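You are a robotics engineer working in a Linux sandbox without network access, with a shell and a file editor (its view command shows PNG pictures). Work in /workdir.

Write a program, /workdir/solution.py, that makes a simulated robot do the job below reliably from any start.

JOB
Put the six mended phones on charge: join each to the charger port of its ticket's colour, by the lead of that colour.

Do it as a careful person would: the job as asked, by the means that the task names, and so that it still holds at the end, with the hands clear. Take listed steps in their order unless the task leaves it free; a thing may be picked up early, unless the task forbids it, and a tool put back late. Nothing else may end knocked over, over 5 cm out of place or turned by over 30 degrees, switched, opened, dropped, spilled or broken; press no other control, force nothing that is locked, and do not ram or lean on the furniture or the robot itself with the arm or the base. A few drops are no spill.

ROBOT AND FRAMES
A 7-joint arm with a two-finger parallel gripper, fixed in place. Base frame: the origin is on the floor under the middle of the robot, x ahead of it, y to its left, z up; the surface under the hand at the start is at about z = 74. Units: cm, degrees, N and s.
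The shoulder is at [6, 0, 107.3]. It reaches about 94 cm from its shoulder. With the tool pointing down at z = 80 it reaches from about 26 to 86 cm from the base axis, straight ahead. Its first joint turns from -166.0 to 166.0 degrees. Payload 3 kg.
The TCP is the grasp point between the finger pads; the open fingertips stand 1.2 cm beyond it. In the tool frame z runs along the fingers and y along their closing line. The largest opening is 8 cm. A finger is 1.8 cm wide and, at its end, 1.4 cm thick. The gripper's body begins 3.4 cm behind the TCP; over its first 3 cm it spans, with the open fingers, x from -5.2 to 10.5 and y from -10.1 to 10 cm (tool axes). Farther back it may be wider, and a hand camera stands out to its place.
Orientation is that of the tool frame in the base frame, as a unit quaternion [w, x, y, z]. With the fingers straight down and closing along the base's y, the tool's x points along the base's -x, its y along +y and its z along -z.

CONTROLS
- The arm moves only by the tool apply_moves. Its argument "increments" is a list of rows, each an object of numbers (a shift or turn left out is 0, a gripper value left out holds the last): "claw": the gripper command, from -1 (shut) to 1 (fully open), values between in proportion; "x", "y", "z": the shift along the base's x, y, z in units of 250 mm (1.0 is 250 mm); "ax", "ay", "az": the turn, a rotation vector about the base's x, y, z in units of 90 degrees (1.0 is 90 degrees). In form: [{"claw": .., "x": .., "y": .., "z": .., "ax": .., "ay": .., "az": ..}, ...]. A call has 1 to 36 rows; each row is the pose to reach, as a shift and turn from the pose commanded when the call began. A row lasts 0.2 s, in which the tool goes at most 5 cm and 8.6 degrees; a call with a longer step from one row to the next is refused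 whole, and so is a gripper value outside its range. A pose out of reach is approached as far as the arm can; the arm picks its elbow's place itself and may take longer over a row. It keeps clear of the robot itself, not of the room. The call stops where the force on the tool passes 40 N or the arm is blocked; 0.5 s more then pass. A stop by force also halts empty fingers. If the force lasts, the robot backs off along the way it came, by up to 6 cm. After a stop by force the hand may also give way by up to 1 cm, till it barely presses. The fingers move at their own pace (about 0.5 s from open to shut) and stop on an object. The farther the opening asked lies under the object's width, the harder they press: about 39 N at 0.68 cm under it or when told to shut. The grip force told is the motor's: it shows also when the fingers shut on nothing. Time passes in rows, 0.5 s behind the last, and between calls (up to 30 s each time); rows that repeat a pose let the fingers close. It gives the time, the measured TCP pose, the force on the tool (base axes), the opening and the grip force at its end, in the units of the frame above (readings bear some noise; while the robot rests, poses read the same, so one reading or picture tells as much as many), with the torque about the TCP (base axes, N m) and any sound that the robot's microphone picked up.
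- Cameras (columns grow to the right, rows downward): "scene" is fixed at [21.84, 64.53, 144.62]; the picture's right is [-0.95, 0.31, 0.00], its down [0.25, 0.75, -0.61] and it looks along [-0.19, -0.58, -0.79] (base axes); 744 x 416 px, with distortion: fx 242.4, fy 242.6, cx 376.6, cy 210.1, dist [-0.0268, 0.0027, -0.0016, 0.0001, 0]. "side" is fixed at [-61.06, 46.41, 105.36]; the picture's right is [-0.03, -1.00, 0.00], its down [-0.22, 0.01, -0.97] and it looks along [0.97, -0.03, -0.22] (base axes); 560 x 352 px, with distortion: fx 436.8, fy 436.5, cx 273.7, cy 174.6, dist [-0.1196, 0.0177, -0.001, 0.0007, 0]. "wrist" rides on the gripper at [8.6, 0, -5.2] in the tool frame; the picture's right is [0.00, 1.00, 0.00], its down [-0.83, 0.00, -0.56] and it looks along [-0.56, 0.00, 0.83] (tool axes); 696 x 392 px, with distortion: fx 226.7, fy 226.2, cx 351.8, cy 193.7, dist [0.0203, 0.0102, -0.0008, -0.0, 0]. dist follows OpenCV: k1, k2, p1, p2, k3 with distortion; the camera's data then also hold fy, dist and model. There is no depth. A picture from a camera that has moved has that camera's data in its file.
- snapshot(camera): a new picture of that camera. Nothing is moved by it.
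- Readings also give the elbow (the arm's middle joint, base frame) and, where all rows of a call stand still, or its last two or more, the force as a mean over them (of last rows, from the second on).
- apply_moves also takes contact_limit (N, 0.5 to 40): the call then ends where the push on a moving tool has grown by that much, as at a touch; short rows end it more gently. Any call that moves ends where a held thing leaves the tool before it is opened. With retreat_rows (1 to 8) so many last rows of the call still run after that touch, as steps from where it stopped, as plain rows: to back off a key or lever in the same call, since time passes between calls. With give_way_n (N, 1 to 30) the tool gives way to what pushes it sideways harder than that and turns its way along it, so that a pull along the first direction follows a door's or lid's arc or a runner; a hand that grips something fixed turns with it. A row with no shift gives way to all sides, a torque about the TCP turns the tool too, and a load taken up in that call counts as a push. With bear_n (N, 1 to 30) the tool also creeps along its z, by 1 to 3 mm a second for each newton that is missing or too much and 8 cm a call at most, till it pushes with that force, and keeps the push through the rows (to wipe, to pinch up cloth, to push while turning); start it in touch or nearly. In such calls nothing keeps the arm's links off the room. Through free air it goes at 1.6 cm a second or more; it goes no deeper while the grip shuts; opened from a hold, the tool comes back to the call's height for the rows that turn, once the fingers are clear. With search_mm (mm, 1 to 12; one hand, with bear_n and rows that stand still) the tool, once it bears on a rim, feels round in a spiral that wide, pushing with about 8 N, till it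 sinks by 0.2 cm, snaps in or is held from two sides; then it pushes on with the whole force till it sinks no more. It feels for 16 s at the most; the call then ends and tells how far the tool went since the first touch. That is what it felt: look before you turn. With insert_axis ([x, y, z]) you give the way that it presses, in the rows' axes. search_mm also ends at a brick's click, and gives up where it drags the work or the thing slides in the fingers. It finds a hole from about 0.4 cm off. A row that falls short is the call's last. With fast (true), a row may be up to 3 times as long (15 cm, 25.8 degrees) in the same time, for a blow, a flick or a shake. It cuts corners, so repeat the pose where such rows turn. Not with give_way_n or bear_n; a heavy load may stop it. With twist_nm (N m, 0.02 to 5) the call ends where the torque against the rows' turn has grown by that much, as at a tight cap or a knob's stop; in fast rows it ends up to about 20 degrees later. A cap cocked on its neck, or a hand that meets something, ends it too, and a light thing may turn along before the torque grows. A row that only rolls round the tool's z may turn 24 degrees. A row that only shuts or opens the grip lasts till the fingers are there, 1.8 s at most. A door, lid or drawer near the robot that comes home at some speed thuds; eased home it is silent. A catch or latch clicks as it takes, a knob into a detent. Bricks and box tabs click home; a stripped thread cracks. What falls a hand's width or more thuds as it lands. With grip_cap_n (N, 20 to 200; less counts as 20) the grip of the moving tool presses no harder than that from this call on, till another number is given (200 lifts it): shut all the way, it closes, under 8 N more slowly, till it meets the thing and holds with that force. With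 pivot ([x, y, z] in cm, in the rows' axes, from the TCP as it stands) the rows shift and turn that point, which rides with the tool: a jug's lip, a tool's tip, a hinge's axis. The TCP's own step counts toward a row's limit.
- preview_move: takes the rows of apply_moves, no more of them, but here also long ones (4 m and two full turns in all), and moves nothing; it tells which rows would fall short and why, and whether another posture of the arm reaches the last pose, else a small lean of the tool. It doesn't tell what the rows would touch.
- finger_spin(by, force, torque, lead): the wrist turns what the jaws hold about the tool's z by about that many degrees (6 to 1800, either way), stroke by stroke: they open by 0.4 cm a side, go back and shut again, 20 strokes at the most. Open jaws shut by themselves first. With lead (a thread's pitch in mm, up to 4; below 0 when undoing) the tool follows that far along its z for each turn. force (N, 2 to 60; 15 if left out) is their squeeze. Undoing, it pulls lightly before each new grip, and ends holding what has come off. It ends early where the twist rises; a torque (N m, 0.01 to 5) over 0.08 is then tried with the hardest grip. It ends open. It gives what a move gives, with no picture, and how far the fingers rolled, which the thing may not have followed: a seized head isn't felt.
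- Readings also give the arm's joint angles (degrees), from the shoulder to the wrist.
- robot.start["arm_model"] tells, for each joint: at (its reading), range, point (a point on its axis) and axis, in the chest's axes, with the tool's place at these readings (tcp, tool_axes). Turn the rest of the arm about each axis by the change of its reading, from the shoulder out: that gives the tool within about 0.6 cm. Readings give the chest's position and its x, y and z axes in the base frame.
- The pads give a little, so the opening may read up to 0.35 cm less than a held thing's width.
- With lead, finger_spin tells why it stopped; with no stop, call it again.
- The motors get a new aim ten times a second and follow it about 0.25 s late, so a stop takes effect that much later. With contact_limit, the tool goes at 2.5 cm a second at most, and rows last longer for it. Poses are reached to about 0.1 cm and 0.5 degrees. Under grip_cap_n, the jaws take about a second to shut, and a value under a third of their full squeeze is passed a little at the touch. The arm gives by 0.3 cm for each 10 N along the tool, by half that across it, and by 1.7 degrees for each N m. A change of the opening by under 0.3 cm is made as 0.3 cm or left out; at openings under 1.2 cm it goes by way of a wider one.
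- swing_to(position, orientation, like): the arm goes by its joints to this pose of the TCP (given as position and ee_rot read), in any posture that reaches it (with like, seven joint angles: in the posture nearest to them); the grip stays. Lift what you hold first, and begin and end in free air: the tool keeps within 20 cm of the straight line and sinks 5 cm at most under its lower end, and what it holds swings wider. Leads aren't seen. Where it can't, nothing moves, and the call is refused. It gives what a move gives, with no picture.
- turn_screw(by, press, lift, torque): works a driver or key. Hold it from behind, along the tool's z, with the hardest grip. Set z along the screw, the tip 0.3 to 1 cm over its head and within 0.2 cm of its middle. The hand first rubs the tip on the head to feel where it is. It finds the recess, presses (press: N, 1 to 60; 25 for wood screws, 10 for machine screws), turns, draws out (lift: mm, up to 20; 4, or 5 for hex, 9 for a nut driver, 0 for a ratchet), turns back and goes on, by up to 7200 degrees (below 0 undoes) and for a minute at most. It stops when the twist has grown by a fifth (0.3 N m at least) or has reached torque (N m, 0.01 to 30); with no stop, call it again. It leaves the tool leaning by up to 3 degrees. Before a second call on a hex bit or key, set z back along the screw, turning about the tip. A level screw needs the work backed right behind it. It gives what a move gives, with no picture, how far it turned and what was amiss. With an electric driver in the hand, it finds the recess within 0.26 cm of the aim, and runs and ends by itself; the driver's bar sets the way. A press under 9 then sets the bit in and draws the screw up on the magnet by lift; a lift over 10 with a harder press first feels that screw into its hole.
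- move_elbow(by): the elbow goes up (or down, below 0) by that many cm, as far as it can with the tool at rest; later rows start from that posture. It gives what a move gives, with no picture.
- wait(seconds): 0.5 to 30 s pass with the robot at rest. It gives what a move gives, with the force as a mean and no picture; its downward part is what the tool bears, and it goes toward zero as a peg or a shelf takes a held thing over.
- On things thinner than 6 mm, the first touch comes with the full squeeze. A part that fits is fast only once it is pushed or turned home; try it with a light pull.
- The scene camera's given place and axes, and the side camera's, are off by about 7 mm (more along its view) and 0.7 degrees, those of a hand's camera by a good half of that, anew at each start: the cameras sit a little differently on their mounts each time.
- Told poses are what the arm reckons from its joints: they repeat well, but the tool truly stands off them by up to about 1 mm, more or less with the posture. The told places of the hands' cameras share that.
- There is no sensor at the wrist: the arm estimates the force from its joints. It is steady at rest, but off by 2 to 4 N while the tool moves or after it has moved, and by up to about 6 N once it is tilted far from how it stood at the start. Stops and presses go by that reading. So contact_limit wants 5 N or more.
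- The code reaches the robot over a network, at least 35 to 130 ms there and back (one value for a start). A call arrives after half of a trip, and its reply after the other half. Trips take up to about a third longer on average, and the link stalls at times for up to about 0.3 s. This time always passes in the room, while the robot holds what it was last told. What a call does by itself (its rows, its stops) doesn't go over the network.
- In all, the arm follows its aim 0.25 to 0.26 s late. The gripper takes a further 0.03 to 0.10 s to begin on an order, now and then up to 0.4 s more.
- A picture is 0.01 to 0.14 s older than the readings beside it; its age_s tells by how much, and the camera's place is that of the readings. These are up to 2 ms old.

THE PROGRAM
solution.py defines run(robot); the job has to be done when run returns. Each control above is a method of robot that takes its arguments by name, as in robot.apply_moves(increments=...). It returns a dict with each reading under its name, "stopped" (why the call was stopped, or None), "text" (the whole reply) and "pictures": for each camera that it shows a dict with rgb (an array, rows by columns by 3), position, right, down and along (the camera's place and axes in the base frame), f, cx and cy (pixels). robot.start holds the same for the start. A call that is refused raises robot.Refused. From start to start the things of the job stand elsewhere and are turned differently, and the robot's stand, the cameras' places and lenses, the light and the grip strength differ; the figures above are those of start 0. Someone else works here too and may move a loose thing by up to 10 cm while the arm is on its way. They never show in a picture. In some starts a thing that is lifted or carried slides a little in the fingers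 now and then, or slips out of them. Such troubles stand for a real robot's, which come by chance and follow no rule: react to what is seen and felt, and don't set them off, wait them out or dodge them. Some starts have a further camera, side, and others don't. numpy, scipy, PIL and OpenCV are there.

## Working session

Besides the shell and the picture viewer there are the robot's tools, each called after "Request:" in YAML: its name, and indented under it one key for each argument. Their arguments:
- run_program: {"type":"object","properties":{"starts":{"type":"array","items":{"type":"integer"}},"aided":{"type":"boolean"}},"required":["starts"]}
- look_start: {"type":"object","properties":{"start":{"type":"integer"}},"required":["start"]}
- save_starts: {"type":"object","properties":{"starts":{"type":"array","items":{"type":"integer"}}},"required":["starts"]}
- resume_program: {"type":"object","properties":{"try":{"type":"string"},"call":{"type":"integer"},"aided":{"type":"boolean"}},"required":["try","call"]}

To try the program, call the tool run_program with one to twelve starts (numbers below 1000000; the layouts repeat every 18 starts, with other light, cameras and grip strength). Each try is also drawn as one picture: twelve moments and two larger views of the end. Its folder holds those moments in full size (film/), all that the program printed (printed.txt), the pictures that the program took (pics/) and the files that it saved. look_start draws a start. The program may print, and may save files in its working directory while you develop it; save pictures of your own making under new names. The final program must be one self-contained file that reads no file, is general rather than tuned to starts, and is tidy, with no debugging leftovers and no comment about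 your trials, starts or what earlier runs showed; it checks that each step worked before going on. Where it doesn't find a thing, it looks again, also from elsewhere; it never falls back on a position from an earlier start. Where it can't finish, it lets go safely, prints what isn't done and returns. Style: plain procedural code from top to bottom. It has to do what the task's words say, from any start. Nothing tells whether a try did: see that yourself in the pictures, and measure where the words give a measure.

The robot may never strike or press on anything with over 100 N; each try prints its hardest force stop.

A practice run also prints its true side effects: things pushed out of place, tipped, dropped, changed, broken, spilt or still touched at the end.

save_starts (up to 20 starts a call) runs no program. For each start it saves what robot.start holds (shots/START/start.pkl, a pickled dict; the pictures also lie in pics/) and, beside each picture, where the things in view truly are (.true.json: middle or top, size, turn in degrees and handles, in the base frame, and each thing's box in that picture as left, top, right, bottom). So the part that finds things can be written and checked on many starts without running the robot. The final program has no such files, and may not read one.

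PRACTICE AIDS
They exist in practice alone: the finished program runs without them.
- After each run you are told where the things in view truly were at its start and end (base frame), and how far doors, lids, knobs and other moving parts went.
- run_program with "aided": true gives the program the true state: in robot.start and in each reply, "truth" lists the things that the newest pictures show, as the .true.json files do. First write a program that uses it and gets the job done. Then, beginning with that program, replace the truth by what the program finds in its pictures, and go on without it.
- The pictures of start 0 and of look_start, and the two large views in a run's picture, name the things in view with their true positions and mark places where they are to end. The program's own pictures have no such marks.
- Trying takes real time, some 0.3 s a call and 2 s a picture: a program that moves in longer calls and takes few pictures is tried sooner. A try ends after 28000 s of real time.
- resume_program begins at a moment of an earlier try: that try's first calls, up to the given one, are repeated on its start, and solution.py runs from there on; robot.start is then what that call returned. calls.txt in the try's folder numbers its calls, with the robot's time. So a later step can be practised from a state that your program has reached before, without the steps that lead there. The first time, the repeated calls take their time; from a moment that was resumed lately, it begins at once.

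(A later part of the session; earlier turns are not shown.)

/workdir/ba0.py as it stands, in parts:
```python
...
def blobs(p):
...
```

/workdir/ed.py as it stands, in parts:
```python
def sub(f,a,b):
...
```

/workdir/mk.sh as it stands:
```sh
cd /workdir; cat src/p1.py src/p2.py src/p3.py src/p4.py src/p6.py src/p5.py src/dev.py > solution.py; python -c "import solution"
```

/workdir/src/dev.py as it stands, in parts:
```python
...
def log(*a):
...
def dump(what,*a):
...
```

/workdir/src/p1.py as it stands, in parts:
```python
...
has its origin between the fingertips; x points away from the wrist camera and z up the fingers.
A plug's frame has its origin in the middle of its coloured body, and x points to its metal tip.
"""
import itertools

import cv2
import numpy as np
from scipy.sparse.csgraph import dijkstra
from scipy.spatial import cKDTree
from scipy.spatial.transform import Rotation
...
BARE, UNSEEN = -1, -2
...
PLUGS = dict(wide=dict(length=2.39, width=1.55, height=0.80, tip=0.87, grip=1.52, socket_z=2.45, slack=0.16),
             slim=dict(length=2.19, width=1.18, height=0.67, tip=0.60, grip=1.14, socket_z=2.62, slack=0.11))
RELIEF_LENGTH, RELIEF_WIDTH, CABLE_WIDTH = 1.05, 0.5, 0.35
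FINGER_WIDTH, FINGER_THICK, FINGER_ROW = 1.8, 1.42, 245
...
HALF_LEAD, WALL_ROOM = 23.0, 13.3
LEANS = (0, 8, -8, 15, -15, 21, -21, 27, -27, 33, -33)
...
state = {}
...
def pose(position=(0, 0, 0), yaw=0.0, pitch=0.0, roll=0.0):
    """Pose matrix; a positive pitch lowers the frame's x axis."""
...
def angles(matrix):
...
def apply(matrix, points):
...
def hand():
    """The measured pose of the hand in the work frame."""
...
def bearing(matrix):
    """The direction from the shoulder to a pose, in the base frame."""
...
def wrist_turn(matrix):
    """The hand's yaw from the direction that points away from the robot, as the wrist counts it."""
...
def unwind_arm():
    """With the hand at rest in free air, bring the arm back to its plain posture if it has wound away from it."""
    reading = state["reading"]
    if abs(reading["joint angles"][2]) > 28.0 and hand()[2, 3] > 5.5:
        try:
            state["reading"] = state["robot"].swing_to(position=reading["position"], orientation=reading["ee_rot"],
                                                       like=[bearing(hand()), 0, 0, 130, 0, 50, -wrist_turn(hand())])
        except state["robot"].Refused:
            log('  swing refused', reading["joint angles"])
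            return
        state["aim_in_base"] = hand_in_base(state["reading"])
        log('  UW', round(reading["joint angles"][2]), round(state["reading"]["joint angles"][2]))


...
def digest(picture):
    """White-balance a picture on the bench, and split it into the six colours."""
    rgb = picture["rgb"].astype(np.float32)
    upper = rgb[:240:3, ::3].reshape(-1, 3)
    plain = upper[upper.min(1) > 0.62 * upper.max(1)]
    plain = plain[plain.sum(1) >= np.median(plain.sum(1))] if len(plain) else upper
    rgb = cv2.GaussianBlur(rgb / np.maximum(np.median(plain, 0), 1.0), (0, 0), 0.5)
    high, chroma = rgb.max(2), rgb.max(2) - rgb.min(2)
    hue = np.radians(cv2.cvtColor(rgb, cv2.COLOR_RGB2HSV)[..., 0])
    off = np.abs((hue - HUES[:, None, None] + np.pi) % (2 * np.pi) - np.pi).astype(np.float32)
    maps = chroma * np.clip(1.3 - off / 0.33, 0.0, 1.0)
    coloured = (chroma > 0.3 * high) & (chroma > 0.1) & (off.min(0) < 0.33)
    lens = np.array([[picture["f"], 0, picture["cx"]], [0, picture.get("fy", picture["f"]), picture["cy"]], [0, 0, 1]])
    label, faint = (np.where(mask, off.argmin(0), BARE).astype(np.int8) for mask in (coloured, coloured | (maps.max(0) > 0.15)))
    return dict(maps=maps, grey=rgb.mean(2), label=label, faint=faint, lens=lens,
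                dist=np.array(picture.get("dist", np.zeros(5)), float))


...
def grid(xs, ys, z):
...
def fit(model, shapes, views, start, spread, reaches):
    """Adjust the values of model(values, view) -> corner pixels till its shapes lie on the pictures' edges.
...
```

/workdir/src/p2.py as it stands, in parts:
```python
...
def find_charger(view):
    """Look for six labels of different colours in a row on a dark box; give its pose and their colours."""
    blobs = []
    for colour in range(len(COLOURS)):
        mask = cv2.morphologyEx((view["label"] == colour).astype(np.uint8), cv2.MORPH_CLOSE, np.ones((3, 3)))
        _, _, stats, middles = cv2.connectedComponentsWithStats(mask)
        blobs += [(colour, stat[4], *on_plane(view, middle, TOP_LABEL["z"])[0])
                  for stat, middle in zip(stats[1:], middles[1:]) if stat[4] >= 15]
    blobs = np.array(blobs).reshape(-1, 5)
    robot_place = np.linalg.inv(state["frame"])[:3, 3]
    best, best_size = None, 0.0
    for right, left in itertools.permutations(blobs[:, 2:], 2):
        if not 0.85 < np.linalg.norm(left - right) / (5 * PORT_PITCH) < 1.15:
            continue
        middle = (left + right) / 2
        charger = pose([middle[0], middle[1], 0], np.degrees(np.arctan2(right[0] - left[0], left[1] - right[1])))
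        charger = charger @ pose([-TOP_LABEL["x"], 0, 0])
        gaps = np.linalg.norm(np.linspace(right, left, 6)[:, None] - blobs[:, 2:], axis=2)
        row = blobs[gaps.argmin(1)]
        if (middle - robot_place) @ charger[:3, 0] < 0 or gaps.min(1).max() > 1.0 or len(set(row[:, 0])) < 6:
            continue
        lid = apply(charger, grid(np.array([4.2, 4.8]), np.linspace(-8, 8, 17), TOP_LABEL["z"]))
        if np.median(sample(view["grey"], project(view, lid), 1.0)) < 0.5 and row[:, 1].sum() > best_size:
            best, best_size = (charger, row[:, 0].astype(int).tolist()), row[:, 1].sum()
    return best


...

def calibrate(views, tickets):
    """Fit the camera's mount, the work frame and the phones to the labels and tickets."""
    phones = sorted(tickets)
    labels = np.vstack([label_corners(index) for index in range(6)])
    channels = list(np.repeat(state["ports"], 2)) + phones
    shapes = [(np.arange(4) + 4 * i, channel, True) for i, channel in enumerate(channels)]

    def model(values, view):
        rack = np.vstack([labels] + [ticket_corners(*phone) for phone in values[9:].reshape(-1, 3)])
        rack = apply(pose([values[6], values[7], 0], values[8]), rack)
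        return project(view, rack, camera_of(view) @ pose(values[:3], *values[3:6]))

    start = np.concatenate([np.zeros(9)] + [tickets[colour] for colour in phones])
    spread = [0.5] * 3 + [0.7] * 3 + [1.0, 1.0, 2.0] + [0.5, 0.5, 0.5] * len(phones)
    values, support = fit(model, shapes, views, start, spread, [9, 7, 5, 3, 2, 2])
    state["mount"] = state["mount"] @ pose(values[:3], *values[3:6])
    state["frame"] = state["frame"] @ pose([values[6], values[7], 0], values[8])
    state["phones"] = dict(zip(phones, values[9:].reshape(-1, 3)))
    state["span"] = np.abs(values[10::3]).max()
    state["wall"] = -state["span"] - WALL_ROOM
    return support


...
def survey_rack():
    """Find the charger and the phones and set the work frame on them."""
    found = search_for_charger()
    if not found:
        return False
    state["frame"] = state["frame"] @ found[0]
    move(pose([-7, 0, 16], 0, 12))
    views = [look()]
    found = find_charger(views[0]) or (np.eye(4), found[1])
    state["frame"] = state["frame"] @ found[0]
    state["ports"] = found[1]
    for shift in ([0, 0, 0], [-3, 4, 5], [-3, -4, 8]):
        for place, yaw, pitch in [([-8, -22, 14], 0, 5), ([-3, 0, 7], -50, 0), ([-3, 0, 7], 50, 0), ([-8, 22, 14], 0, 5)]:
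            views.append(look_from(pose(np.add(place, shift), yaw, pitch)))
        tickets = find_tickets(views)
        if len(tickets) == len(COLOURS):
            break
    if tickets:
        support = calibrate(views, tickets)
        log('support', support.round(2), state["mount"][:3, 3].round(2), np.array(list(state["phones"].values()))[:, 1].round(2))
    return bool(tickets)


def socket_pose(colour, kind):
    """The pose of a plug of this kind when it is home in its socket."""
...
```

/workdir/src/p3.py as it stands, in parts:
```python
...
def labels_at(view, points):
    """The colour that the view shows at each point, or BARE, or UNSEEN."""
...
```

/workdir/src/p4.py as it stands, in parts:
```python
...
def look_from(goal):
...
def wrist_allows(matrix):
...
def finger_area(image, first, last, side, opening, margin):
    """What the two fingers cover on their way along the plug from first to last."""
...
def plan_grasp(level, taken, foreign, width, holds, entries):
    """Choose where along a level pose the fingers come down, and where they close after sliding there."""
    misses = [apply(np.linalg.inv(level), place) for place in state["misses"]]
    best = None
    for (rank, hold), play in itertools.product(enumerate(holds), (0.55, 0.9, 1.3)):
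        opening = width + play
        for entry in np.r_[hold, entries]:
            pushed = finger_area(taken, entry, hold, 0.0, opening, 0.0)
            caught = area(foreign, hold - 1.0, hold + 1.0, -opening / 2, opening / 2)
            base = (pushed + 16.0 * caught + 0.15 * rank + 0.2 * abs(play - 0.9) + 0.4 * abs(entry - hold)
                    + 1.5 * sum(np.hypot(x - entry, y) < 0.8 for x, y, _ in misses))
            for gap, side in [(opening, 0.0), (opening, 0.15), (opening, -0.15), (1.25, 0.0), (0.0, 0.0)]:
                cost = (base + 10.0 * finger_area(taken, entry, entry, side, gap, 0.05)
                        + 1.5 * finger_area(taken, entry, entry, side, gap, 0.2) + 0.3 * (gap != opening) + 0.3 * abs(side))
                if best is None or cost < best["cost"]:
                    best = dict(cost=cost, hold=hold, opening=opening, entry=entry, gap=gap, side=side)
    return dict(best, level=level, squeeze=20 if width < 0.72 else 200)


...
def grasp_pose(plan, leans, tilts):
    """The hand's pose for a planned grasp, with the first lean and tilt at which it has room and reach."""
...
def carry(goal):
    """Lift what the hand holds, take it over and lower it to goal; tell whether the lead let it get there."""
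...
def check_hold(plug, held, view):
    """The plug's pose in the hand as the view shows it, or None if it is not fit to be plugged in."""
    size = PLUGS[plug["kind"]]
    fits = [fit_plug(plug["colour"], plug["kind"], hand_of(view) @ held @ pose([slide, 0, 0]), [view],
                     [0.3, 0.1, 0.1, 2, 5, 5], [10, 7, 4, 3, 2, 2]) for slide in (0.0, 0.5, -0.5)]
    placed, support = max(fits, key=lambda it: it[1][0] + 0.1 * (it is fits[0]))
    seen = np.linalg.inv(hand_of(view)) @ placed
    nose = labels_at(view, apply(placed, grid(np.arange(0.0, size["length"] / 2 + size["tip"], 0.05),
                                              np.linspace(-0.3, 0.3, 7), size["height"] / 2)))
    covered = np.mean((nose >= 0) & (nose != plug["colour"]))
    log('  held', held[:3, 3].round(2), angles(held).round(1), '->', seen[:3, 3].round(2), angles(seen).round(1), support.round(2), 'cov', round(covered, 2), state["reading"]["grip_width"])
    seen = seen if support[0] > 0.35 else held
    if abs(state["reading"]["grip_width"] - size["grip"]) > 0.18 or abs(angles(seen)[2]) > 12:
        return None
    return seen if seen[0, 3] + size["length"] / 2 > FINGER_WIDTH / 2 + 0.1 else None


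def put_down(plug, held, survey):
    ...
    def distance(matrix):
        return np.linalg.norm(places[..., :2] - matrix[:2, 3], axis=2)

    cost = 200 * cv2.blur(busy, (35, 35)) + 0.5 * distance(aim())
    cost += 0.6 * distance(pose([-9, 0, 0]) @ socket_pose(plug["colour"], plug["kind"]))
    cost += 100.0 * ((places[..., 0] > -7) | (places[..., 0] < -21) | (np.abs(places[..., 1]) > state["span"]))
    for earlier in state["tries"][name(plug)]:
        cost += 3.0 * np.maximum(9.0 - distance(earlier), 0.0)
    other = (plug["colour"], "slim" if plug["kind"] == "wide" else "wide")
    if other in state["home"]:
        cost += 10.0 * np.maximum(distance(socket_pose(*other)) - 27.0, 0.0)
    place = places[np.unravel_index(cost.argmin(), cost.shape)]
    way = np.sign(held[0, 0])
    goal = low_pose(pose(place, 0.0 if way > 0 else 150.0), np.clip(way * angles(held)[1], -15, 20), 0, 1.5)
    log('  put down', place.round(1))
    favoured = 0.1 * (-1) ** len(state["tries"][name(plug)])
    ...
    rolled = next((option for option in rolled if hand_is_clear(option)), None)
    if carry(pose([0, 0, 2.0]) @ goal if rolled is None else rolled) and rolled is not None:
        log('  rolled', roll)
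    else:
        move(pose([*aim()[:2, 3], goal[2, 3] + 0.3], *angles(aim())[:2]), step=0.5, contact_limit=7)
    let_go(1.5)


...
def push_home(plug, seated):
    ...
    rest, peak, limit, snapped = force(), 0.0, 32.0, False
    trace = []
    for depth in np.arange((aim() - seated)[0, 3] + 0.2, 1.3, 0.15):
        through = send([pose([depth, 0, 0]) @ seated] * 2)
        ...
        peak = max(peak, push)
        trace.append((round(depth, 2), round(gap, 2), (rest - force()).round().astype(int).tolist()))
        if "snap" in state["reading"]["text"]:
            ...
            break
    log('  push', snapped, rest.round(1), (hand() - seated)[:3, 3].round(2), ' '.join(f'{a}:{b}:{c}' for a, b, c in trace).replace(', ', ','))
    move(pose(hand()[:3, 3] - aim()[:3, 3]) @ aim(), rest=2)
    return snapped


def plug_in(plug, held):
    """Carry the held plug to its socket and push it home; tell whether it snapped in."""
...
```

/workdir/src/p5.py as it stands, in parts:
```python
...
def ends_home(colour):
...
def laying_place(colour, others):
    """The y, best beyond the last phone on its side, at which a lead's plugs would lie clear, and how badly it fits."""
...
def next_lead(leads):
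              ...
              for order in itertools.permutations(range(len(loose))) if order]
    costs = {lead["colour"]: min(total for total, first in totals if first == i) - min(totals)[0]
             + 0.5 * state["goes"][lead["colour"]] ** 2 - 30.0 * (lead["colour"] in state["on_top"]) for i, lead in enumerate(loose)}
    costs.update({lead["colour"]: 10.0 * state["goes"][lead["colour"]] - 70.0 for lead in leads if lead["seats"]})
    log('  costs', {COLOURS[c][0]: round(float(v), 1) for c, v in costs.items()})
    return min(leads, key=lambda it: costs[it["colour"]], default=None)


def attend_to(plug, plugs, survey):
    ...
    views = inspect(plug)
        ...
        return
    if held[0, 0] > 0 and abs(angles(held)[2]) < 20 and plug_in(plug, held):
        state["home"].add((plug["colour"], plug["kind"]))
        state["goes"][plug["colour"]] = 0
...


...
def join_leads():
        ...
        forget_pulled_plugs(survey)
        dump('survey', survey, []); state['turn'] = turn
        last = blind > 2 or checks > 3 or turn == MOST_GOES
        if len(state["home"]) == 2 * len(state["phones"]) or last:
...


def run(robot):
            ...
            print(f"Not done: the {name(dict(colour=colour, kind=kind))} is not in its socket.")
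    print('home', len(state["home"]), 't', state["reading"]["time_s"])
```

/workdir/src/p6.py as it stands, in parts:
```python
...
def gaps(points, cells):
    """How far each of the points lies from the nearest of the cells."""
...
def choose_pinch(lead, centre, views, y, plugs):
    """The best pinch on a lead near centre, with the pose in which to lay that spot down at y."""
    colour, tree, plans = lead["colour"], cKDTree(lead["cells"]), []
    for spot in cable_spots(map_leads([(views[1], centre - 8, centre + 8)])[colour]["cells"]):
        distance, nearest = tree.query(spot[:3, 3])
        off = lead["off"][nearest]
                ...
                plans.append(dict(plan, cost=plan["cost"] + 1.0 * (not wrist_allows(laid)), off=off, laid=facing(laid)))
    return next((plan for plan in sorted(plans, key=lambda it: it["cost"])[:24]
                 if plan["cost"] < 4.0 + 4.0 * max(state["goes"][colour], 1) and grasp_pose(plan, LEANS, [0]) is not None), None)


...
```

```bash
cd /workdir && cat ed.py && cat > tidy1.py <<'E'
from ed import sub
def S(f,a,b):
    p='src/'+f+'.py'; s=open(p).read(); assert s.count(a)==1,(f,a,s.count(a)); open(p,'w').write(s.replace(a,b))
# p1
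S('p1','''        try:
            state["reading"] = state["robot"].swing_to(position=reading["position"], orientation=reading["ee_rot"],
                                                       like=[bearing(hand()), 0, 0, 130, 0, 50, -wrist_turn(hand())])
''','''        plain = [bearing(hand()), 0, 0, 130, 0, 50, -wrist_turn(hand())]
        try:
            state["reading"] = state["robot"].swing_to(position=reading["position"], orientation=reading["ee_rot"],
                                                       like=plain)
''')
S('p1','''    label, faint = (np.where(mask, off.argmin(0), BARE).astype(np.int8) for mask in (coloured, coloured | (maps.max(0) > 0.15)))
''','''    label = np.where(coloured, off.argmin(0), BARE).astype(np.int8)
    faint = np.where(coloured | (maps.max(0) > 0.15), off.argmin(0), BARE).astype(np.int8)
''')
# p2
S('p2','''    values, support = fit(model, shapes, views, start, spread, [9, 7, 5, 3, 2, 2])
''','''    values, _ = fit(model, shapes, views, start, spread, [9, 7, 5, 3, 2, 2])
''')
S('p2','''    state["wall"] = -state["span"] - WALL_ROOM
    return support
''','''    state["wall"] = -state["span"] - WALL_ROOM
''')
S('p2','''        support = calibrate(views, tickets)
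        log('support', support.round(2), state''','''        calibrate(views, tickets)
        log('support', state''')
S('p2','''    for shift in ([0, 0, 0], [-3, 4, 5], [-3, -4, 8]):
        for place, yaw, pitch in [([-8, -22, 14], 0, 5), ([-3, 0, 7], -50, 0), ([-3, 0, 7], 50, 0), ([-8, 22, 14], 0, 5)]:
            views.append(look_from(pose(np.add(place, shift), yaw, pitch)))
''','''    stations = [pose([-8, -22, 14], 0, 5), pose([-3, 0, 7], -50), pose([-3, 0, 7], 50), pose([-8, 22, 14], 0, 5)]
    for shift in ([0, 0, 0], [-3, 4, 5], [-3, -4, 8]):
        views += [look_from(pose(shift) @ station) for station in stations]
''')
# p4
S('p4','''    nose = labels_at(view, apply(placed, grid(np.arange(0.0, size["length"] / 2 + size["tip"], 0.05),
                                              np.linspace(-0.3, 0.3, 7), size["height"] / 2)))
    covered = np.mean((nose >= 0) & (nose != plug["colour"]))
''','')
S('p4',"'cov', round(covered, 2),","'cov', 0.0,")
S('p4','''    if carry(pose([0, 0, 2.0]) @ goal if rolled is None else rolled) and rolled is not None:
        log('  rolled', roll)
    else:
''','''    arrived = carry(pose([0, 0, 2.0]) @ goal if rolled is None else rolled)
    log('  rolled', roll) if arrived and rolled is not None else None
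    if rolled is None or not arrived:
''')
S('p4','''    trace = []
''','''    log_trace = []
''')
S('p4','        trace.append(','        log_trace.append(')
S('p4','in trace)','in log_trace)')
S('p5','''        dump('survey', survey, []); state['turn'] = turn
''','''        dump('survey', survey, []); state['turn'] = turn
''')
S('p5','''    print('home', len(state["home"]), 't', state["reading"]["time_s"])''','''    log('home', len(state["home"]), 't', state["reading"]["time_s"])''')
S('p5','''    if held[0, 0] > 0 and abs(angles(held)[2]) < 20 and plug_in(plug, held):
''','''    _, pitch, roll = angles(held)
    if held[0, 0] > 0 and pitch > -7 and abs(roll) < 20 and plug_in(plug, held):
''')
E
python tidy1.py
cat > fin.py <<'E'
import re
s=''.join(open(f'src/{p}.py').read().rstrip('\n')+'\n\n\n' for p in 'p1 p2 p3 p4 p6 p5'.split()).rstrip('\n')+'\n'
s=''.join(l for l in s.splitlines(True) if not re.match(r'\s*(log\(|dump\(|log_)',l))
open('final.py','w').write(s)
for i,l in enumerate(s.splitlines(),1):
    if len(l)>120: print(i,len(l),l)
E
python fin.py; python -c "import final"; python -m pyflakes final.py 2>&1 | head; wc final.py
```

```text
def sub(f,a,b):
    s=open(f).read(); assert s.count(a)==1,(f,s.count(a),a); open(f,'w').write(s.replace(a,b))
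760 124                         + 1.5 * finger_area(taken, entry, entry, side, gap, 0.2) + 0.3 * (gap != opening) + 0.3 * abs(side))
795 122     """The hand's pose over a level pose, pitched by lean and tilted back from the rack, with its fingers at the bench."""
893 122     """Pinch a plug's cable where it lies free and draw the plug out to a clearer place, if that costs less than worth."""
1096 121     run = dijkstra(np.where(steps < 1.0, steps, 1.3 * steps * (steps < 4.0)), indices=tree.query(ends)[1], min_only=True)
1097 125     lead["off"] = np.abs(run - HALF_LEAD * (1.35 if lead["seats"] else 1.0)).clip(0, HALF_LEAD)[tree.query(lead["cells"])[1]]
1120 126     between = [apply(level, grid(np.linspace(-0.6, 0.6, 7), np.array([side]), z)) for z in (0.2, 0.5) for side in (-0.1, 0.1)]
1134 121             if distance < 1.0 and off < lead["off"].min() + (14.0 if lead["overhangs"] else 7.0) and wrist_allows(level):
1136 124                 plan["cost"] += 0.5 * min(off - lead["off"].min(), 7.0) + 0.002 * abs(wrist_turn(level) - wrist_turn(aim()))
1139 129                  if plan["cost"] < 4.0 + 4.0 * max(state["goes"][colour], 1) and grasp_pose(plan, LEANS, [0]) is not None), None)
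1222 121     breaks = sum(gaps(second["cells"], first["cells"][first["pieces"] == piece]) < 1.2 for piece in set(first["pieces"]))
1226 132     cost += 3.0 * covered.any() + 5.0 * (second["overhangs"] and touching.any()) + laying_place(first["colour"], second["cells"])[1]
1238 133              + 0.5 * state["goes"][lead["colour"]] ** 2 - 30.0 * (lead["colour"] in state["on_top"]) for i, lead in enumerate(loose)}
1270 129         seat, socket = (socket_pose(colour, kind)[1, 3] for kind in sorted(PLUGS, key=lambda it: it != lead["seats"][0]["kind"]))
1312 133         seen = [lead for lead in leads if len(lead["cells"]) and lead["colour"] in state["phones"] and ends_home(lead["colour"]) < 2]
python3.13: No module named pyflakes
 1340  8323 65985 final.py
```

```bash
cd /workdir && cat > tidy2.py <<'E'
from ed import sub
def S(f,a,b): sub('src/'+f+'.py',a,b)
S('p4','''                cost = (base + 10.0 * finger_area(taken, entry, entry, side, gap, 0.05)
                        + 1.5 * finger_area(taken, entry, entry, side, gap, 0.2) + 0.3 * (gap != opening) + 0.3 * abs(side))
''','''                under, near = (finger_area(taken, entry, entry, side, gap, margin) for margin in (0.05, 0.2))
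                cost = base + 10.0 * under + 1.5 * near + 0.3 * (gap != opening) + 0.3 * abs(side)
''')
S('p4','''"""The hand's pose over a level pose, pitched by lean and tilted back from the rack, with its fingers at the bench."""''',
 '''"""The hand's pose with its fingertips on a level pose, pitched by lean and tilted back from the rack."""''')
S('p4','''"""Pinch a plug's cable where it lies free and draw the plug out to a clearer place, if that costs less than worth."""''',
 '''"""Draw a plug by its cable to a clearer place, if that costs less than worth; tell whether it was tried."""''')
S('p6','''    run = dijkstra(np.where(steps < 1.0, steps, 1.3 * steps * (steps < 4.0)), indices=tree.query(ends)[1], min_only=True)
    lead["off"] = np.abs(run - HALF_LEAD * (1.35 if lead["seats"] else 1.0)).clip(0, HALF_LEAD)[tree.query(lead["cells"])[1]]
''','''    links = np.where(steps < 1.0, steps, 1.3 * steps * (steps < 4.0))
    along = dijkstra(links, indices=tree.query(ends)[1], min_only=True)[tree.query(lead["cells"])[1]]
    lead["off"] = np.abs(along - HALF_LEAD * (1.35 if lead["seats"] else 1.0)).clip(0, HALF_LEAD)
''')
S('p6','''    between = [apply(level, grid(np.linspace(-0.6, 0.6, 7), np.array([side]), z)) for z in (0.2, 0.5) for side in (-0.1, 0.1)]
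''','''    between = [apply(level, grid(np.linspace(-0.6, 0.6, 7), np.array([side]), z))
               for z in (0.2, 0.5) for side in (-0.1, 0.1)]
''')
S('p6','''    colour, tree, plans = lead["colour"], cKDTree(lead["cells"]), []
''','''    colour, tree, plans = lead["colour"], cKDTree(lead["cells"]), []
    least, leeway = lead["off"].min(), 14.0 if lead["overhangs"] else 7.0
''')
S('p6','''            if distance < 1.0 and off < lead["off"].min() + (14.0 if lead["overhangs"] else 7.0) and wrist_allows(level):
''','''            if distance < 1.0 and off < least + leeway and wrist_allows(level):
''')
S('p6','''0.5 * min(off - lead["off"].min(), 7.0) + 0.002''','''0.5 * min(off - least, 7.0) + 0.002''')
S('p6','''    return next((plan for plan in sorted(plans, key=lambda it: it["cost"])[:24]
                 if plan["cost"] < 4.0 + 4.0 * max(state["goes"][colour], 1) and grasp_pose(plan, LEANS, [0]) is not None), None)
''','''    worth = 4.0 + 4.0 * max(state["goes"][colour], 1)
    plans = sorted(plans, key=lambda it: it["cost"])[:24]
    return next((plan for plan in plans if plan["cost"] < worth and grasp_pose(plan, LEANS, [0]) is not None), None)
''')
S('p5','''    breaks = sum(gaps(second["cells"], first["cells"][first["pieces"] == piece]) < 1.2 for piece in set(first["pieces"]))
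''','''    pieces = [first["cells"][first["pieces"] == piece] for piece in set(first["pieces"])]
    breaks = sum(gaps(second["cells"], piece) < 1.2 for piece in pieces)
''')
S('p5','''    cost += 3.0 * covered.any() + 5.0 * (second["overhangs"] and touching.any()) + laying_place(first["colour"], second["cells"])[1]
''','''    cost += 3.0 * covered.any() + 5.0 * (second["overhangs"] and touching.any())
    cost += laying_place(first["colour"], second["cells"])[1]
''')
S('p5','''    costs = {lead["colour"]: min(total for total, first in totals if first == i) - min(totals)[0]
             + 0.5 * state["goes"][lead["colour"]] ** 2 - 30.0 * (lead["colour"] in state["on_top"]) for i, lead in enumerate(loose)}
    costs.update({lead["colour"]: 10.0 * state["goes"][lead["colour"]] - 70.0 for lead in leads if lead["seats"]})
''','''    costs = {lead["colour"]: 10.0 * state["goes"][lead["colour"]] - 70.0 for lead in leads if lead["seats"]}
    for index, colour in enumerate(lead["colour"] for lead in loose):
        loss = min(total for total, first in totals if first == index) - min(totals)[0]
        costs[colour] = loss + 0.5 * state["goes"][colour] ** 2 - 30.0 * (colour in state["on_top"])
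''')
S('p5','''        seat, socket = (socket_pose(colour, kind)[1, 3] for kind in sorted(PLUGS, key=lambda it: it != lead["seats"][0]["kind"]))
        y = np.clip(socket, seat - 12.0, seat + 12.0)
''','''        seat = lead["seats"][0]
        socket = socket_pose(colour, OTHER_END[seat["kind"]])
        y = np.clip(socket[1, 3], seat["pose"][1, 3] - 12.0, seat["pose"][1, 3] + 12.0)
''')
S('p4','''(plug["colour"], "slim" if plug["kind"] == "wide" else "wide")''','''(plug["colour"], OTHER_END[plug["kind"]])''')
S('p1','''RELIEF_LENGTH, RELIEF_WIDTH, CABLE_WIDTH =''','''OTHER_END = dict(wide="slim", slim="wide")
RELIEF_LENGTH, RELIEF_WIDTH, CABLE_WIDTH =''')
S('p5','''        seen = [lead for lead in leads if len(lead["cells"]) and lead["colour"] in state["phones"] and ends_home(lead["colour"]) < 2]
''','''        seen = [leads[colour] for colour in state["phones"] if len(leads[colour]["cells"]) and ends_home(colour) < 2]
''')
S('p1','''A plug's frame has its origin in the middle of its coloured body, and x points to its metal tip.
"""''','''A plug's frame has its origin in the middle of its coloured body, and x points to its metal tip.
A level pose lies flat on the bench.  Each lead has a wide plug for the charger and a slim one for
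its phone.

The wrist camera finds the charger and the tickets.  Then, go by go, the bench is surveyed and one
step is done: a lead is lifted out of the others and laid straight, or one of its plugs is taken
and pushed home.  At the end every plug is looked at from close by.
"""''')
E
python tidy2.py; python fin.py; cat > flake.py <<'E'
import ast,sys,builtins,symtable
src=open(sys.argv[1]).read(); t=ast.parse(src)
glob=set(dir(builtins))
defs={}
for n in t.body:
    if isinstance(n,ast.FunctionDef): defs[n.name]=n
    elif isinstance(n,ast.Assign):
        for x in ast.walk(n):
            if isinstance(x,ast.Name) and isinstance(x.ctx,ast.Store): defs[x.id]=n
    elif isinstance(n,(ast.Import,ast.ImportFrom)):
        for a in n.names: defs[(a.asname or a.name).split('.')[0]]=n
loads={x.id for x in ast.walk(t) if isinstance(x,ast.Name) and isinstance(x.ctx,ast.Load)}
print('unused globals',[d for d in defs if d not in loads])
for f in t.body:
    if isinstance(f,ast.FunctionDef):
        st={x.id for x in ast.walk(f) if isinstance(x,ast.Name) and isinstance(x.ctx,ast.Store)}|{a.arg for x in ast.walk(f) if isinstance(x,ast.arguments) for a in x.args+([x.vararg] if x.vararg else [])+([x.kwarg] if x.kwarg else [])}|{x.name for x in ast.walk(f) if isinstance(x,ast.FunctionDef) and x is not f}|{x.name for x in ast.walk(f) if isinstance(x,ast.ExceptHandler) and x.name}
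        ld={x.id for x in ast.walk(f) if isinstance(x,ast.Name) and isinstance(x.ctx,ast.Load)}
        if st-ld-{'_'}: print(f.name,'unused',st-ld-{'_'})
        if ld-st-glob-set(defs): print(f.name,'UNDEFINED',ld-st-glob-set(defs))
        if st&set(defs): print(f.name,'shadows',st&set(defs))
import re
keys=set(re.findall(r'state\["(\w+)"\]',src)); print(keys)
E
python flake.py final.py; grep -n "'" final.py | grep -v '"""' | grep -v -E "^\d*:?[A-Za-z ]" | head -20; grep -n -i -E "log|dump|open\(|pickle" final.py
```

```text
unused globals ['run']
move UNDEFINED {'step', 'opening', 'rest'}
find_charger shadows {'gaps'}
{'reading', 'robot', 'aim_in_base', 'mount', 'home', 'edge', 'ports', 'tries', 'on_top', 'wall', 'told_mount', 'span', 'misses', 'goes', 'phones', 'mistaken', 'frame'}
4:middle of the charger's front; x points into the sockets, y to the left and z up.  The hand frame
6:A plug's frame has its origin in the middle of its coloured body, and x points to its metal tip.
290:    corners of its side, its place along that side, the edge's pixel and the outward normal.
615:    return f"{plug['kind']} {COLOURS[plug['colour']]} plug"
1176:    A lead that can't be had by its middle, or has one end home, is only drawn onto the bench or into the open.
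382:        mask = cv2.morphologyEx((view["label"] == colour).astype(np.uint8), cv2.MORPH_CLOSE, np.ones((3, 3)))grep: warning: stray \ before d
```

```bash
cd /workdir && python - <<'E'
from ed import sub
sub('src/p2.py','''        gaps = np.linalg.norm(np.linspace(right, left, 6)[:, None] - blobs[:, 2:], axis=2)
        row = blobs[gaps.argmin(1)]''','''        apart = np.linalg.norm(np.linspace(right, left, 6)[:, None] - blobs[:, 2:], axis=2)
        row = blobs[apart.argmin(1)]''')
sub('src/p2.py','gaps.min(1).max()','apart.min(1).max()')
E
python fin.py && python flake.py final.py && cp final.py solution.py && cp -r src old/src_034 && cp final.py old/final_034.py && sed -n 1225,1350p solution.py
```

```text
unused globals ['run']
move UNDEFINED {'step', 'opening', 'rest'}
{'span', 'aim_in_base', 'ports', 'misses', 'goes', 'robot', 'mistaken', 'on_top', 'tries', 'phones', 'home', 'frame', 'mount', 'told_mount', 'wall', 'edge', 'reading'}
    """Whether a lead lies by itself, out on the side of its phone."""
    outward = max(plug["pose"][1, 3] * np.sign(state["phones"][lead["colour"]][1]) for plug in lead["ends"])
    return abs(outward - state["span"]) < 6.0 and gaps(lead["cells"], others).min() > 1.0


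def harm(first, second):
    """What speaks against joining one loose lead before another."""
    touching = gaps(first["cells"], second["cells"]) < 0.5
    pieces = [first["cells"][first["pieces"] == piece] for piece in set(first["pieces"])]
    breaks = sum(gaps(second["cells"], piece) < 1.2 for piece in pieces)
    covered = touching & (gaps(first["cells"], second["cells"][breaks > 1]) < 0.6)
    off = first["off"] - first["off"].min()
    cost = 8.0 * (1.0 - off[covered].min(initial=12.0) / 12.0) ** 2 + 0.5 * (4.0 - off[touching].min(initial=4.0))
    cost += 3.0 * covered.any() + 5.0 * (second["overhangs"] and touching.any())
    cost += laying_place(first["colour"], second["cells"])[1]
    own, other = (state["phones"][lead["colour"]][1] for lead in (first, second))
    return cost + 6.0 * (own * other > 0 and abs(own) > max(abs(other), state["span"] - 4.0)) + 0.01 * abs(own)


def next_lead(leads):
    """Finish a begun lead, else begin the order of leads that does the least harm; one that keeps failing waits."""
    loose = [lead for lead in leads if not lead["seats"]]
    harms = {(i, j): harm(loose[i], loose[j]) for i, j in itertools.permutations(range(len(loose)), 2)}
    totals = [(sum(harms[pair] for pair in itertools.combinations(order, 2)), order[0])
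              for order in itertools.permutations(range(len(loose))) if order]
    costs = {lead["colour"]: 10.0 * state["goes"][lead["colour"]] - 70.0 for lead in leads if lead["seats"]}
    for index, colour in enumerate(lead["colour"] for lead in loose):
        loss = min(total for total, first in totals if first == index) - min(totals)[0]
        costs[colour] = loss + 0.5 * state["goes"][colour] ** 2 - 30.0 * (colour in state["on_top"])
    return min(leads, key=lambda it: costs[it["colour"]], default=None)


def attend_to(plug, plugs, survey):
    """One go at a plug: draw it out if it is hemmed in, else take it and plug it in or lay it down better."""
    state["tries"].setdefault(name(plug), []).append(plug["pose"])
    views = inspect(plug)
    if not views:
        return
    plan = plan_plug_grasp(plug, views, plugs)
    if plan["cost"] > 6.0 and drag_out(plug, plugs, plan["cost"] - 2.0):
        return
    held = take(plug, plan)
    if held is None:
        return
    _, pitch, roll = angles(held)
    if held[0, 0] > 0 and pitch > -7 and abs(roll) < 20 and plug_in(plug, held):
        state["home"].add((plug["colour"], plug["kind"]))
        state["goes"][plug["colour"]] = 0
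    else:
        put_down(plug, held, survey)


def work_on(lead, others, plugs, survey):
    """One go at a lead: take a plug of it if it lies ready for that, else move the lead."""
    colour, goes, on_top = lead["colour"], state["goes"][lead["colour"]], lead["colour"] in state["on_top"]
    state["on_top"] = state["on_top"][1:] if on_top else []
    state["goes"][colour] += not on_top
    if lead["seats"]:
        ready = goes % 4 < 3
        seat = lead["seats"][0]
        socket = socket_pose(colour, OTHER_END[seat["kind"]])
        y = np.clip(socket[1, 3], seat["pose"][1, 3] - 12.0, seat["pose"][1, 3] + 12.0)
    else:
        ready = on_top or goes % 6 > 3 or goes < 2 and len(lead["ends"]) == 2 and lies_ready(lead, others)
        y = laying_place(colour, others)[0]
    if ready and lead["ends"]:
        plug = min(lead["ends"], key=lambda it: abs(it["pose"][1, 3]) + 10 * len(state["tries"].get(name(it), [])))
        attend_to(plug, [other for other in plugs if other is not plug], survey)
        return
    if lay_out(lead, y, plugs):
        state["on_top"] = [colour] * 2


def check_seats(allowance):
    """Look at each seated plug from close by, and push home those that stand out; give all that were amiss."""
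    amiss = []
    for plug in sorted(seated_plugs(), key=lambda it: it["pose"][1, 3], reverse=bool(aim()[1, 3] > 0)):
        offset = sight_seat(plug)
        if offset is None or offset[0, 3] < -PLUGS[plug["kind"]]["slack"] - allowance:
            amiss.append(plug)
            if offset is not None:
                press_back(plug, offset)
    return amiss


def join_leads():
    """Survey the bench and do the next step, till every plug is seen to be home or the goes are used up."""
    blind = checks = 0
    for turn in range(MOST_GOES + 1):
        survey = survey_bench(4.0 * blind)
        forget_pulled_plugs(survey)
        last = blind > 2 or checks > 3 or turn == MOST_GOES
        if len(state["home"]) == 2 * len(state["phones"]) or last:
            amiss = check_seats(0.03 * checks)
            checks += 1
            if last or not amiss:
                state["home"] -= {(plug["colour"], plug["kind"]) for plug in amiss}
                return
            continue
        if turn == 0:
            state["edge"] = find_edge(survey)
        plugs, leads = loose_plugs(survey), map_leads(survey)
        seen = [leads[colour] for colour in state["phones"] if len(leads[colour]["cells"]) and ends_home(colour) < 2]
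        for lead in seen:
            measure_lead(lead, plugs)
            state["wall"] = min(state["wall"], lead["cells"][:, 1].min() - 0.3)
        lead = next_lead(seen)
        blind = blind + 1 if lead is None else 0
        if lead is not None:
            work_on(lead, np.vstack([other["cells"] for other in leads if other is not lead]), plugs, survey)


def run(robot):
    state.update(robot=robot, reading=robot.start, frame=pose([0, 0, BENCH_Z]), aim_in_base=hand_in_base(robot.start),
                 home=set(), tries={}, misses=[], mistaken=[[] for _ in COLOURS], on_top=[], goes=[0] * len(COLOURS))
    state["told_mount"] = np.linalg.inv(hand_in_base(robot.start)) @ told_camera(robot.start["pictures"]["wrist"])
    state["mount"] = state["told_mount"]
    if not survey_rack():
        print("Not done: the charger and the phones were not found.")
        return
    try:
        join_leads()
        rise(19.0)
    except robot.Refused as refusal:
        print("Stopped, as a move was refused:", refusal)
        lower_to_bench()
```

Request:
run_program:
  starts: [216,235,254,273,292,311]

```text
start 216: the program ran to its end; ended at 1455 s after 1151 calls; force stops 0; side effects: none; picture: runs/034_start216/film.png
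truly, at the start (base frame, cm): yellow lead middle [13.6, 55.9, 74.2]; wide yellow plug middle [24.9, 61.3, 74.4], turned -77.0 degrees; slim yellow plug middle [26.0, 56.2, 74.3], turned -77.0 degrees; red lead middle [-4.4, 61.1, 74.3]; wide red plug middle [2.2, 71.4, 74.4], turned -41.0 degrees; slim red plug middle [6.0, 68.1, 74.3], turned -45.0 degrees; green lead middle [27.2, 32.8, 74.3]; wide green plug middle [37.1, 40.1, 74.5], turned -66.0 degrees; slim green plug middle [39.5, 35.2, 74.3], turned -65.0 degrees; purple lead middle [6.7, 62.3, 74.3]; wide purple plug middle [16.8, 69.3, 74.4], turned -65.0 degrees; slim purple plug middle [19.1, 64.6, 74.3], turned -65.0 degrees; orange lead middle [47.8, 19.9, 74.2]; wide orange plug middle [50.9, 31.9, 74.4], turned -27.0 degrees; slim orange plug middle [55.5, 29.6, 74.3], turned -27.0 degrees; blue lead middle [29.5, 38.5, 74.3]
truly, at the end (base frame, cm): yellow lead middle [17.8, 63.0, 76.0]; wide yellow plug middle [34.4, 57.8, 76.4], turned -45.0 degrees; slim yellow plug middle [12.8, 79.6, 76.6], turned -45.0 degrees; red lead middle [17.0, 61.1, 75.1]; wide red plug middle [30.0, 62.2, 76.4], turned -46.0 degrees; slim red plug middle [18.9, 73.5, 76.6], turned -44.0 degrees; green lead middle [23.7, 54.4, 75.2]; wide green plug middle [36.7, 55.5, 76.3], turned -41.0 degrees; slim green plug middle [25.0, 67.4, 76.6], turned -44.0 degrees; purple lead middle [34.9, 40.4, 75.1]; wide purple plug middle [41.0, 51.2, 76.4], turned -42.0 degrees; slim purple plug middle [46.2, 46.2, 76.6], turned -45.0 degrees; orange lead middle [35.4, 43.3, 75.0]; wide orange plug middle [32.2, 60.1, 76.4], turned -47.0 degrees; slim orange plug middle [52.3, 40.1, 76.6], turned -46.0 degrees; blue lead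 middle [41.5, 36.8, 75.2]

start 235: the program ran to its end; ended at 1384 s after 1074 calls; force stops 0; side effects: none; picture: runs/034_start235/film.png
truly, at the start (base frame, cm): yellow lead middle [16.6, 45.6, 74.2]; wide yellow plug middle [27.2, 52.0, 74.4], turned -68.0 degrees; slim yellow plug middle [29.0, 47.1, 74.3], turned -72.0 degrees; red lead middle [1.9, 49.4, 74.1]; wide red plug middle [5.2, 61.2, 74.4], turned -26.0 degrees; slim red plug middle [9.9, 59.0, 74.3], turned -29.0 degrees; green lead middle [33.7, 26.9, 74.2]; wide green plug middle [42.1, 36.1, 74.4], turned -55.0 degrees; slim green plug middle [45.1, 31.8, 74.3], turned -55.0 degrees; purple lead middle [10.5, 51.0, 74.3]; wide purple plug middle [19.3, 59.8, 74.4], turned -51.0 degrees; slim purple plug middle [21.7, 55.9, 74.3], turned -57.0 degrees; orange lead middle [43.4, 25.8, 74.2]; wide orange plug middle [51.4, 35.8, 74.4], turned -60.0 degrees; slim orange plug middle [54.0, 31.3, 74.3], turned -60.0 degrees; blue lead middle [34.1, 35.0, 74.2]
truly, at the end (base frame, cm): yellow lead middle [21.7, 59.8, 76.2]; wide yellow plug middle [37.9, 54.3, 76.4], turned -45.0 degrees; slim yellow plug middle [16.3, 76.0, 76.6], turned -44.0 degrees; red lead middle [20.6, 57.1, 75.2]; wide red plug middle [33.5, 58.7, 76.4], turned -46.0 degrees; slim red plug middle [22.4, 69.9, 76.6], turned -44.0 degrees; green lead middle [27.0, 50.7, 75.0]; wide green plug middle [40.0, 52.2, 76.4], turned -49.0 degrees; slim green plug middle [28.5, 63.8, 76.6], turned -44.0 degrees; purple lead middle [38.4, 37.0, 75.1]; wide purple plug middle [44.5, 47.7, 76.4], turned -43.0 degrees; slim purple plug middle [49.7, 42.7, 76.6], turned -45.0 degrees; orange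 lead middle [39.3, 39.3, 75.1]; wide orange plug middle [35.7, 56.5, 76.4], turned -45.0 degrees; slim orange plug middle [55.8, 36.6, 76.6], turned -46.0 degrees; blue lead middle [44.7, 33.8, 75.4]

start 254: the program ran to its end; ended at 1398 s after 1158 calls; force stops 1, the hardest at 40 N; side effects: none; picture: runs/034_start254/film.png
truly, at the start (base frame, cm): yellow lead middle [19.7, 44.1, 74.3]; wide yellow plug middle [19.8, 56.5, 74.4], turned -13.0 degrees; slim yellow plug middle [24.9, 55.3, 74.3], turned -11.0 degrees; red lead middle [-4.8, 66.0, 74.4]; wide red plug middle [-1.6, 77.5, 74.4], turned -35.0 degrees; slim red plug middle [3.6, 75.8, 74.3], turned -31.0 degrees; green lead middle [30.1, 31.3, 74.2]; wide green plug middle [37.3, 41.4, 74.4], turned -48.0 degrees; slim green plug middle [40.8, 37.5, 74.3], turned -48.0 degrees; purple lead middle [-3.4, 61.4, 74.2]; wide purple plug middle [7.0, 68.6, 74.4], turned -67.0 degrees; slim purple plug middle [8.5, 63.5, 74.3], turned -65.0 degrees; orange lead middle [46.9, 16.1, 74.2]; wide orange plug middle [46.5, 28.6, 74.4], turned -10.0 degrees; slim orange plug middle [51.7, 27.6, 74.3], turned -10.0 degrees; blue lead middle [18.8, 41.5, 74.4]
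truly, at the end (base frame, cm): yellow lead middle [10.6, 63.0, 76.0]; wide yellow plug middle [27.3, 57.9, 76.4], turned -46.0 degrees; slim yellow plug middle [5.8, 79.5, 76.6], turned -44.0 degrees; red lead middle [9.7, 61.4, 75.0]; wide red plug middle [22.9, 62.3, 76.4], turned -48.0 degrees; slim red plug middle [11.8, 73.5, 76.6], turned -44.0 degrees; green lead middle [16.4, 55.0, 75.3]; wide green plug middle [29.6, 55.5, 76.3], turned -41.0 degrees; slim green plug middle [17.9, 67.4, 76.6], turned -44.0 degrees; purple lead middle [28.2, 40.0, 75.0]; wide purple plug middle [34.0, 51.2, 76.4], turned -42.0 degrees; slim purple plug middle [39.2, 46.1, 76.6], turned -44.0 degrees; orange lead middle [28.3, 43.3, 75.0]; wide orange plug middle [25.1, 60.1, 76.4], turned -47.0 degrees; slim orange plug middle [45.2, 40.1, 76.6], turned -46.0 degrees; blue lead middle [34.5, 36.8, 75.3]

start 273: the program ran to its end; ended at 4218 s after 3482 calls; force stops 0; side effects: none; picture: runs/034_start273/film.png
truly, at the start (base frame, cm): yellow lead middle [12.6, 51.3, 74.2]; wide yellow plug middle [22.6, 59.4, 74.4], turned -59.0 degrees; slim yellow plug middle [24.0, 54.8, 74.3], turned -63.0 degrees; red lead middle [5.8, 63.0, 74.3]; wide red plug middle [5.7, 75.5, 74.4], turned -11.0 degrees; slim red plug middle [10.7, 74.4, 74.3], turned -12.0 degrees; green lead middle [34.5, 25.6, 74.2]; wide green plug middle [37.4, 37.6, 74.4], turned -26.0 degrees; slim green plug middle [42.1, 35.4, 74.3], turned -26.0 degrees; purple lead middle [8.3, 57.1, 74.3]; wide purple plug middle [15.5, 67.2, 74.4], turned -44.0 degrees; slim purple plug middle [19.0, 63.4, 74.3], turned -48.0 degrees; orange lead middle [42.9, 23.6, 74.2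]; wide orange plug middle [47.9, 35.0, 74.4], turned -36.0 degrees; slim orange plug middle [52.1, 31.9, 74.3], turned -36.0 degrees; blue lead middle [20.4, 47.2, 74.2]
truly, at the end (base frame, cm): yellow lead middle [17.8, 63.0, 76.0]; wide yellow plug middle [34.4, 57.9, 76.4], turned -45.0 degrees; slim yellow plug middle [12.8, 79.5, 76.6], turned -44.0 degrees; red lead middle [17.1, 63.5, 75.3]; wide red plug middle [30.0, 62.3, 76.4], turned -47.0 degrees; slim red plug middle [18.9, 73.5, 76.6], turned -44.0 degrees; green lead middle [23.5, 54.5, 75.0]; wide green plug middle [36.5, 55.7, 76.4], turned -47.0 degrees; slim green plug middle [24.9, 67.4, 76.6], turned -44.0 degrees; purple lead middle [33.2, 47.8, 76.0]; wide purple plug middle [26.6, 54.6, 75.6], turned -39.0 degrees; slim purple plug middle [46.1, 46.2, 76.6], turned -46.0 degrees; orange lead middle [35.4, 43.2, 75.1]; wide orange plug middle [32.2, 59.9, 76.4], turned -42.0 degrees; slim orange plug middle [52.3, 40.1, 76.6], turned -46.0 degrees; blue lead middle [41.3, 36.7, 75.2]
Not done: the wide purple plug is not in its socket.

start 292: the program ran to its end; ended at 1347 s after 1197 calls; force stops 0; side effects: none; picture: runs/034_start292/film.png
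truly, at the start (base frame, cm): yellow lead middle [12.0, 52.0, 74.4]; wide yellow plug middle [22.6, 58.5, 74.4], turned -71.0 degrees; slim yellow plug middle [24.3, 53.7, 74.3], turned -72.0 degrees; red lead middle [-3.9, 57.8, 74.2]; wide red plug middle [-1.3, 70.0, 74.4], turned -24.0 degrees; slim red plug middle [3.4, 67.8, 74.3], turned -24.0 degrees; green lead middle [25.1, 33.8, 74.2]; wide green plug middle [35.5, 40.6, 74.4], turned -68.0 degrees; slim green plug middle [37.5, 35.3, 74.3], turned -64.0 degrees; purple lead middle [11.1, 53.8, 74.3]; wide purple plug middle [13.1, 66.4, 74.4], turned -25.0 degrees; slim purple plug middle [17.8, 63.8, 74.4], turned -19.0 degrees; orange lead middle [35.9, 32.2, 74.3]; wide orange plug middle [40.8, 42.5, 74.4], turned -50.0 degrees; slim orange plug middle [47.1, 39.8, 74.3], turned -49.0 degrees; blue lead middle [22.1, 47.8, 74.2]
truly, at the end (base frame, cm): yellow lead middle [14.2, 66.6, 76.0]; wide yellow plug middle [30.9, 61.4, 76.4], turned -46.0 degrees; slim yellow plug middle [9.2, 83.1, 76.6], turned -45.0 degrees; red lead middle [13.6, 64.3, 75.1]; wide red plug middle [26.5, 65.8, 76.4], turned -46.0 degrees; slim red plug middle [15.3, 77.1, 76.6], turned -45.0 degrees; green lead middle [19.8, 58.4, 75.3]; wide green plug middle [33.0, 59.2, 76.5], turned -48.0 degrees; slim green plug middle [21.4, 70.9, 76.6], turned -44.0 degrees; purple lead middle [31.5, 43.8, 75.1]; wide purple plug middle [37.5, 54.7, 76.4], turned -43.0 degrees; slim purple plug middle [42.7, 49.7, 76.6], turned -45.0 degrees; orange lead middle [31.8, 46.7, 75.0]; wide orange plug middle [28.7, 63.5, 76.4], turned -44.0 degrees; slim orange plug middle [48.7, 43.7, 76.6], turned -46.0 degrees; blue lead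 middle [38.1, 40.2, 75.3]

start 311: the program ran to its end; ended at 1360 s after 1020 calls; force stops 0; side effects: none; picture: runs/034_start311/film.png
truly, at the start (base frame, cm): yellow lead middle [15.7, 47.5, 74.3]; wide yellow plug middle [25.9, 54.6, 74.4], turned -66.0 degrees; slim yellow plug middle [27.9, 49.8, 74.3], turned -67.0 degrees; red lead middle [-5.3, 60.4, 74.2]; wide red plug middle [3.3, 69.4, 74.4], turned -56.0 degrees; slim red plug middle [6.2, 65.1, 74.3], turned -56.0 degrees; green lead middle [26.6, 21.3, 74.2]; wide green plug middle [31.9, 32.6, 74.4], turned -36.0 degrees; slim green plug middle [35.9, 29.4, 74.3], turned -40.0 degrees; purple lead middle [11.8, 51.6, 74.3]; wide purple plug middle [13.4, 63.7, 74.4], turned -20.0 degrees; slim purple plug middle [18.4, 62.4, 74.3], turned -19.0 degrees; orange lead middle [43.1, 12.1, 74.2]; wide orange plug middle [47.3, 23.9, 74.4], turned -32.0 degrees; slim orange plug middle [51.7, 21.1, 74.3], turned -32.0 degrees; blue lead middle [22.5, 31.0, 74.2]
truly, at the end (base frame, cm): yellow lead middle [14.3, 59.5, 76.0]; wide yellow plug middle [30.9, 54.3, 76.4], turned -45.0 degrees; slim yellow plug middle [9.3, 76.0, 76.6], turned -44.0 degrees; red lead middle [13.5, 57.2, 75.1]; wide red plug middle [26.5, 58.7, 76.4], turned -46.0 degrees; slim red plug middle [15.3, 70.0, 76.6], turned -44.0 degrees; green lead middle [20.2, 50.8, 75.3]; wide green plug middle [33.1, 52.0, 76.4], turned -42.0 degrees; slim green plug middle [21.4, 63.9, 76.6], turned -45.0 degrees; purple lead middle [32.3, 36.1, 75.1]; wide purple plug middle [37.5, 47.7, 76.4], turned -44.0 degrees; slim purple plug middle [42.7, 42.6, 76.6], turned -45.0 degrees; orange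 lead middle [31.8, 39.8, 75.0]; wide orange plug middle [28.6, 56.5, 76.3], turned -48.0 degrees; slim orange plug middle [48.7, 36.5, 76.6], turned -46.0 degrees; blue lead middle [38.1, 33.1, 75.4]
```

```bash
cd /workdir && ls runs/034_start273 | head; ls runs/034_start273/pics | wc -l; ls runs/034_start273/film; cat ms.py; head -5 runs/034_start273/calls.txt | cut -c1-250; diff solution.py final.py && echo same
```

```text
calls.txt
film
film.png
pics
printed.txt
solution.py
1288
00_0s.png
01_90s.png
02_195s.png
03_416s.png
04_809s.png
05_1123s.png
06_1397s.png
07_1907s.png
08_2602s.png
09_3198s.png
10_3732s.png
11_4218s.png
import sys,glob,cv2,numpy as np
run=sys.argv[1]; fs=sorted(glob.glob(f'runs/{run}/s[0-9]*.png'))
idx=[int(a) for a in sys.argv[2:]] or range(len(fs))
ims=[]
for i in idx:
    im=cv2.imread(fs[i])
    if len(idx)>8: im=cv2.resize(im,None,fx=0.53,fy=0.53,interpolation=cv2.INTER_AREA)
    else: im=cv2.resize(im,None,fx=0.78,fy=0.78,interpolation=cv2.INTER_AREA)
    cv2.putText(im,f'{i} {fs[i][-8:-4]}',(3,14),0,0.5,(255,0,255),1); ims.append(im)
nc=3 if len(idx)>8 else 2
while len(ims)%nc: ims.append(ims[0]*0)
cv2.imwrite('v/a.png',np.vstack([np.hstack(ims[i:i+nc]) for i in range(0,len(ims),nc)]))
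1 1.6 s apply_moves
2 1.7 s snapshot
3 4.2 s apply_moves
4 4.3 s snapshot
5 8.2 s apply_moves
same
```

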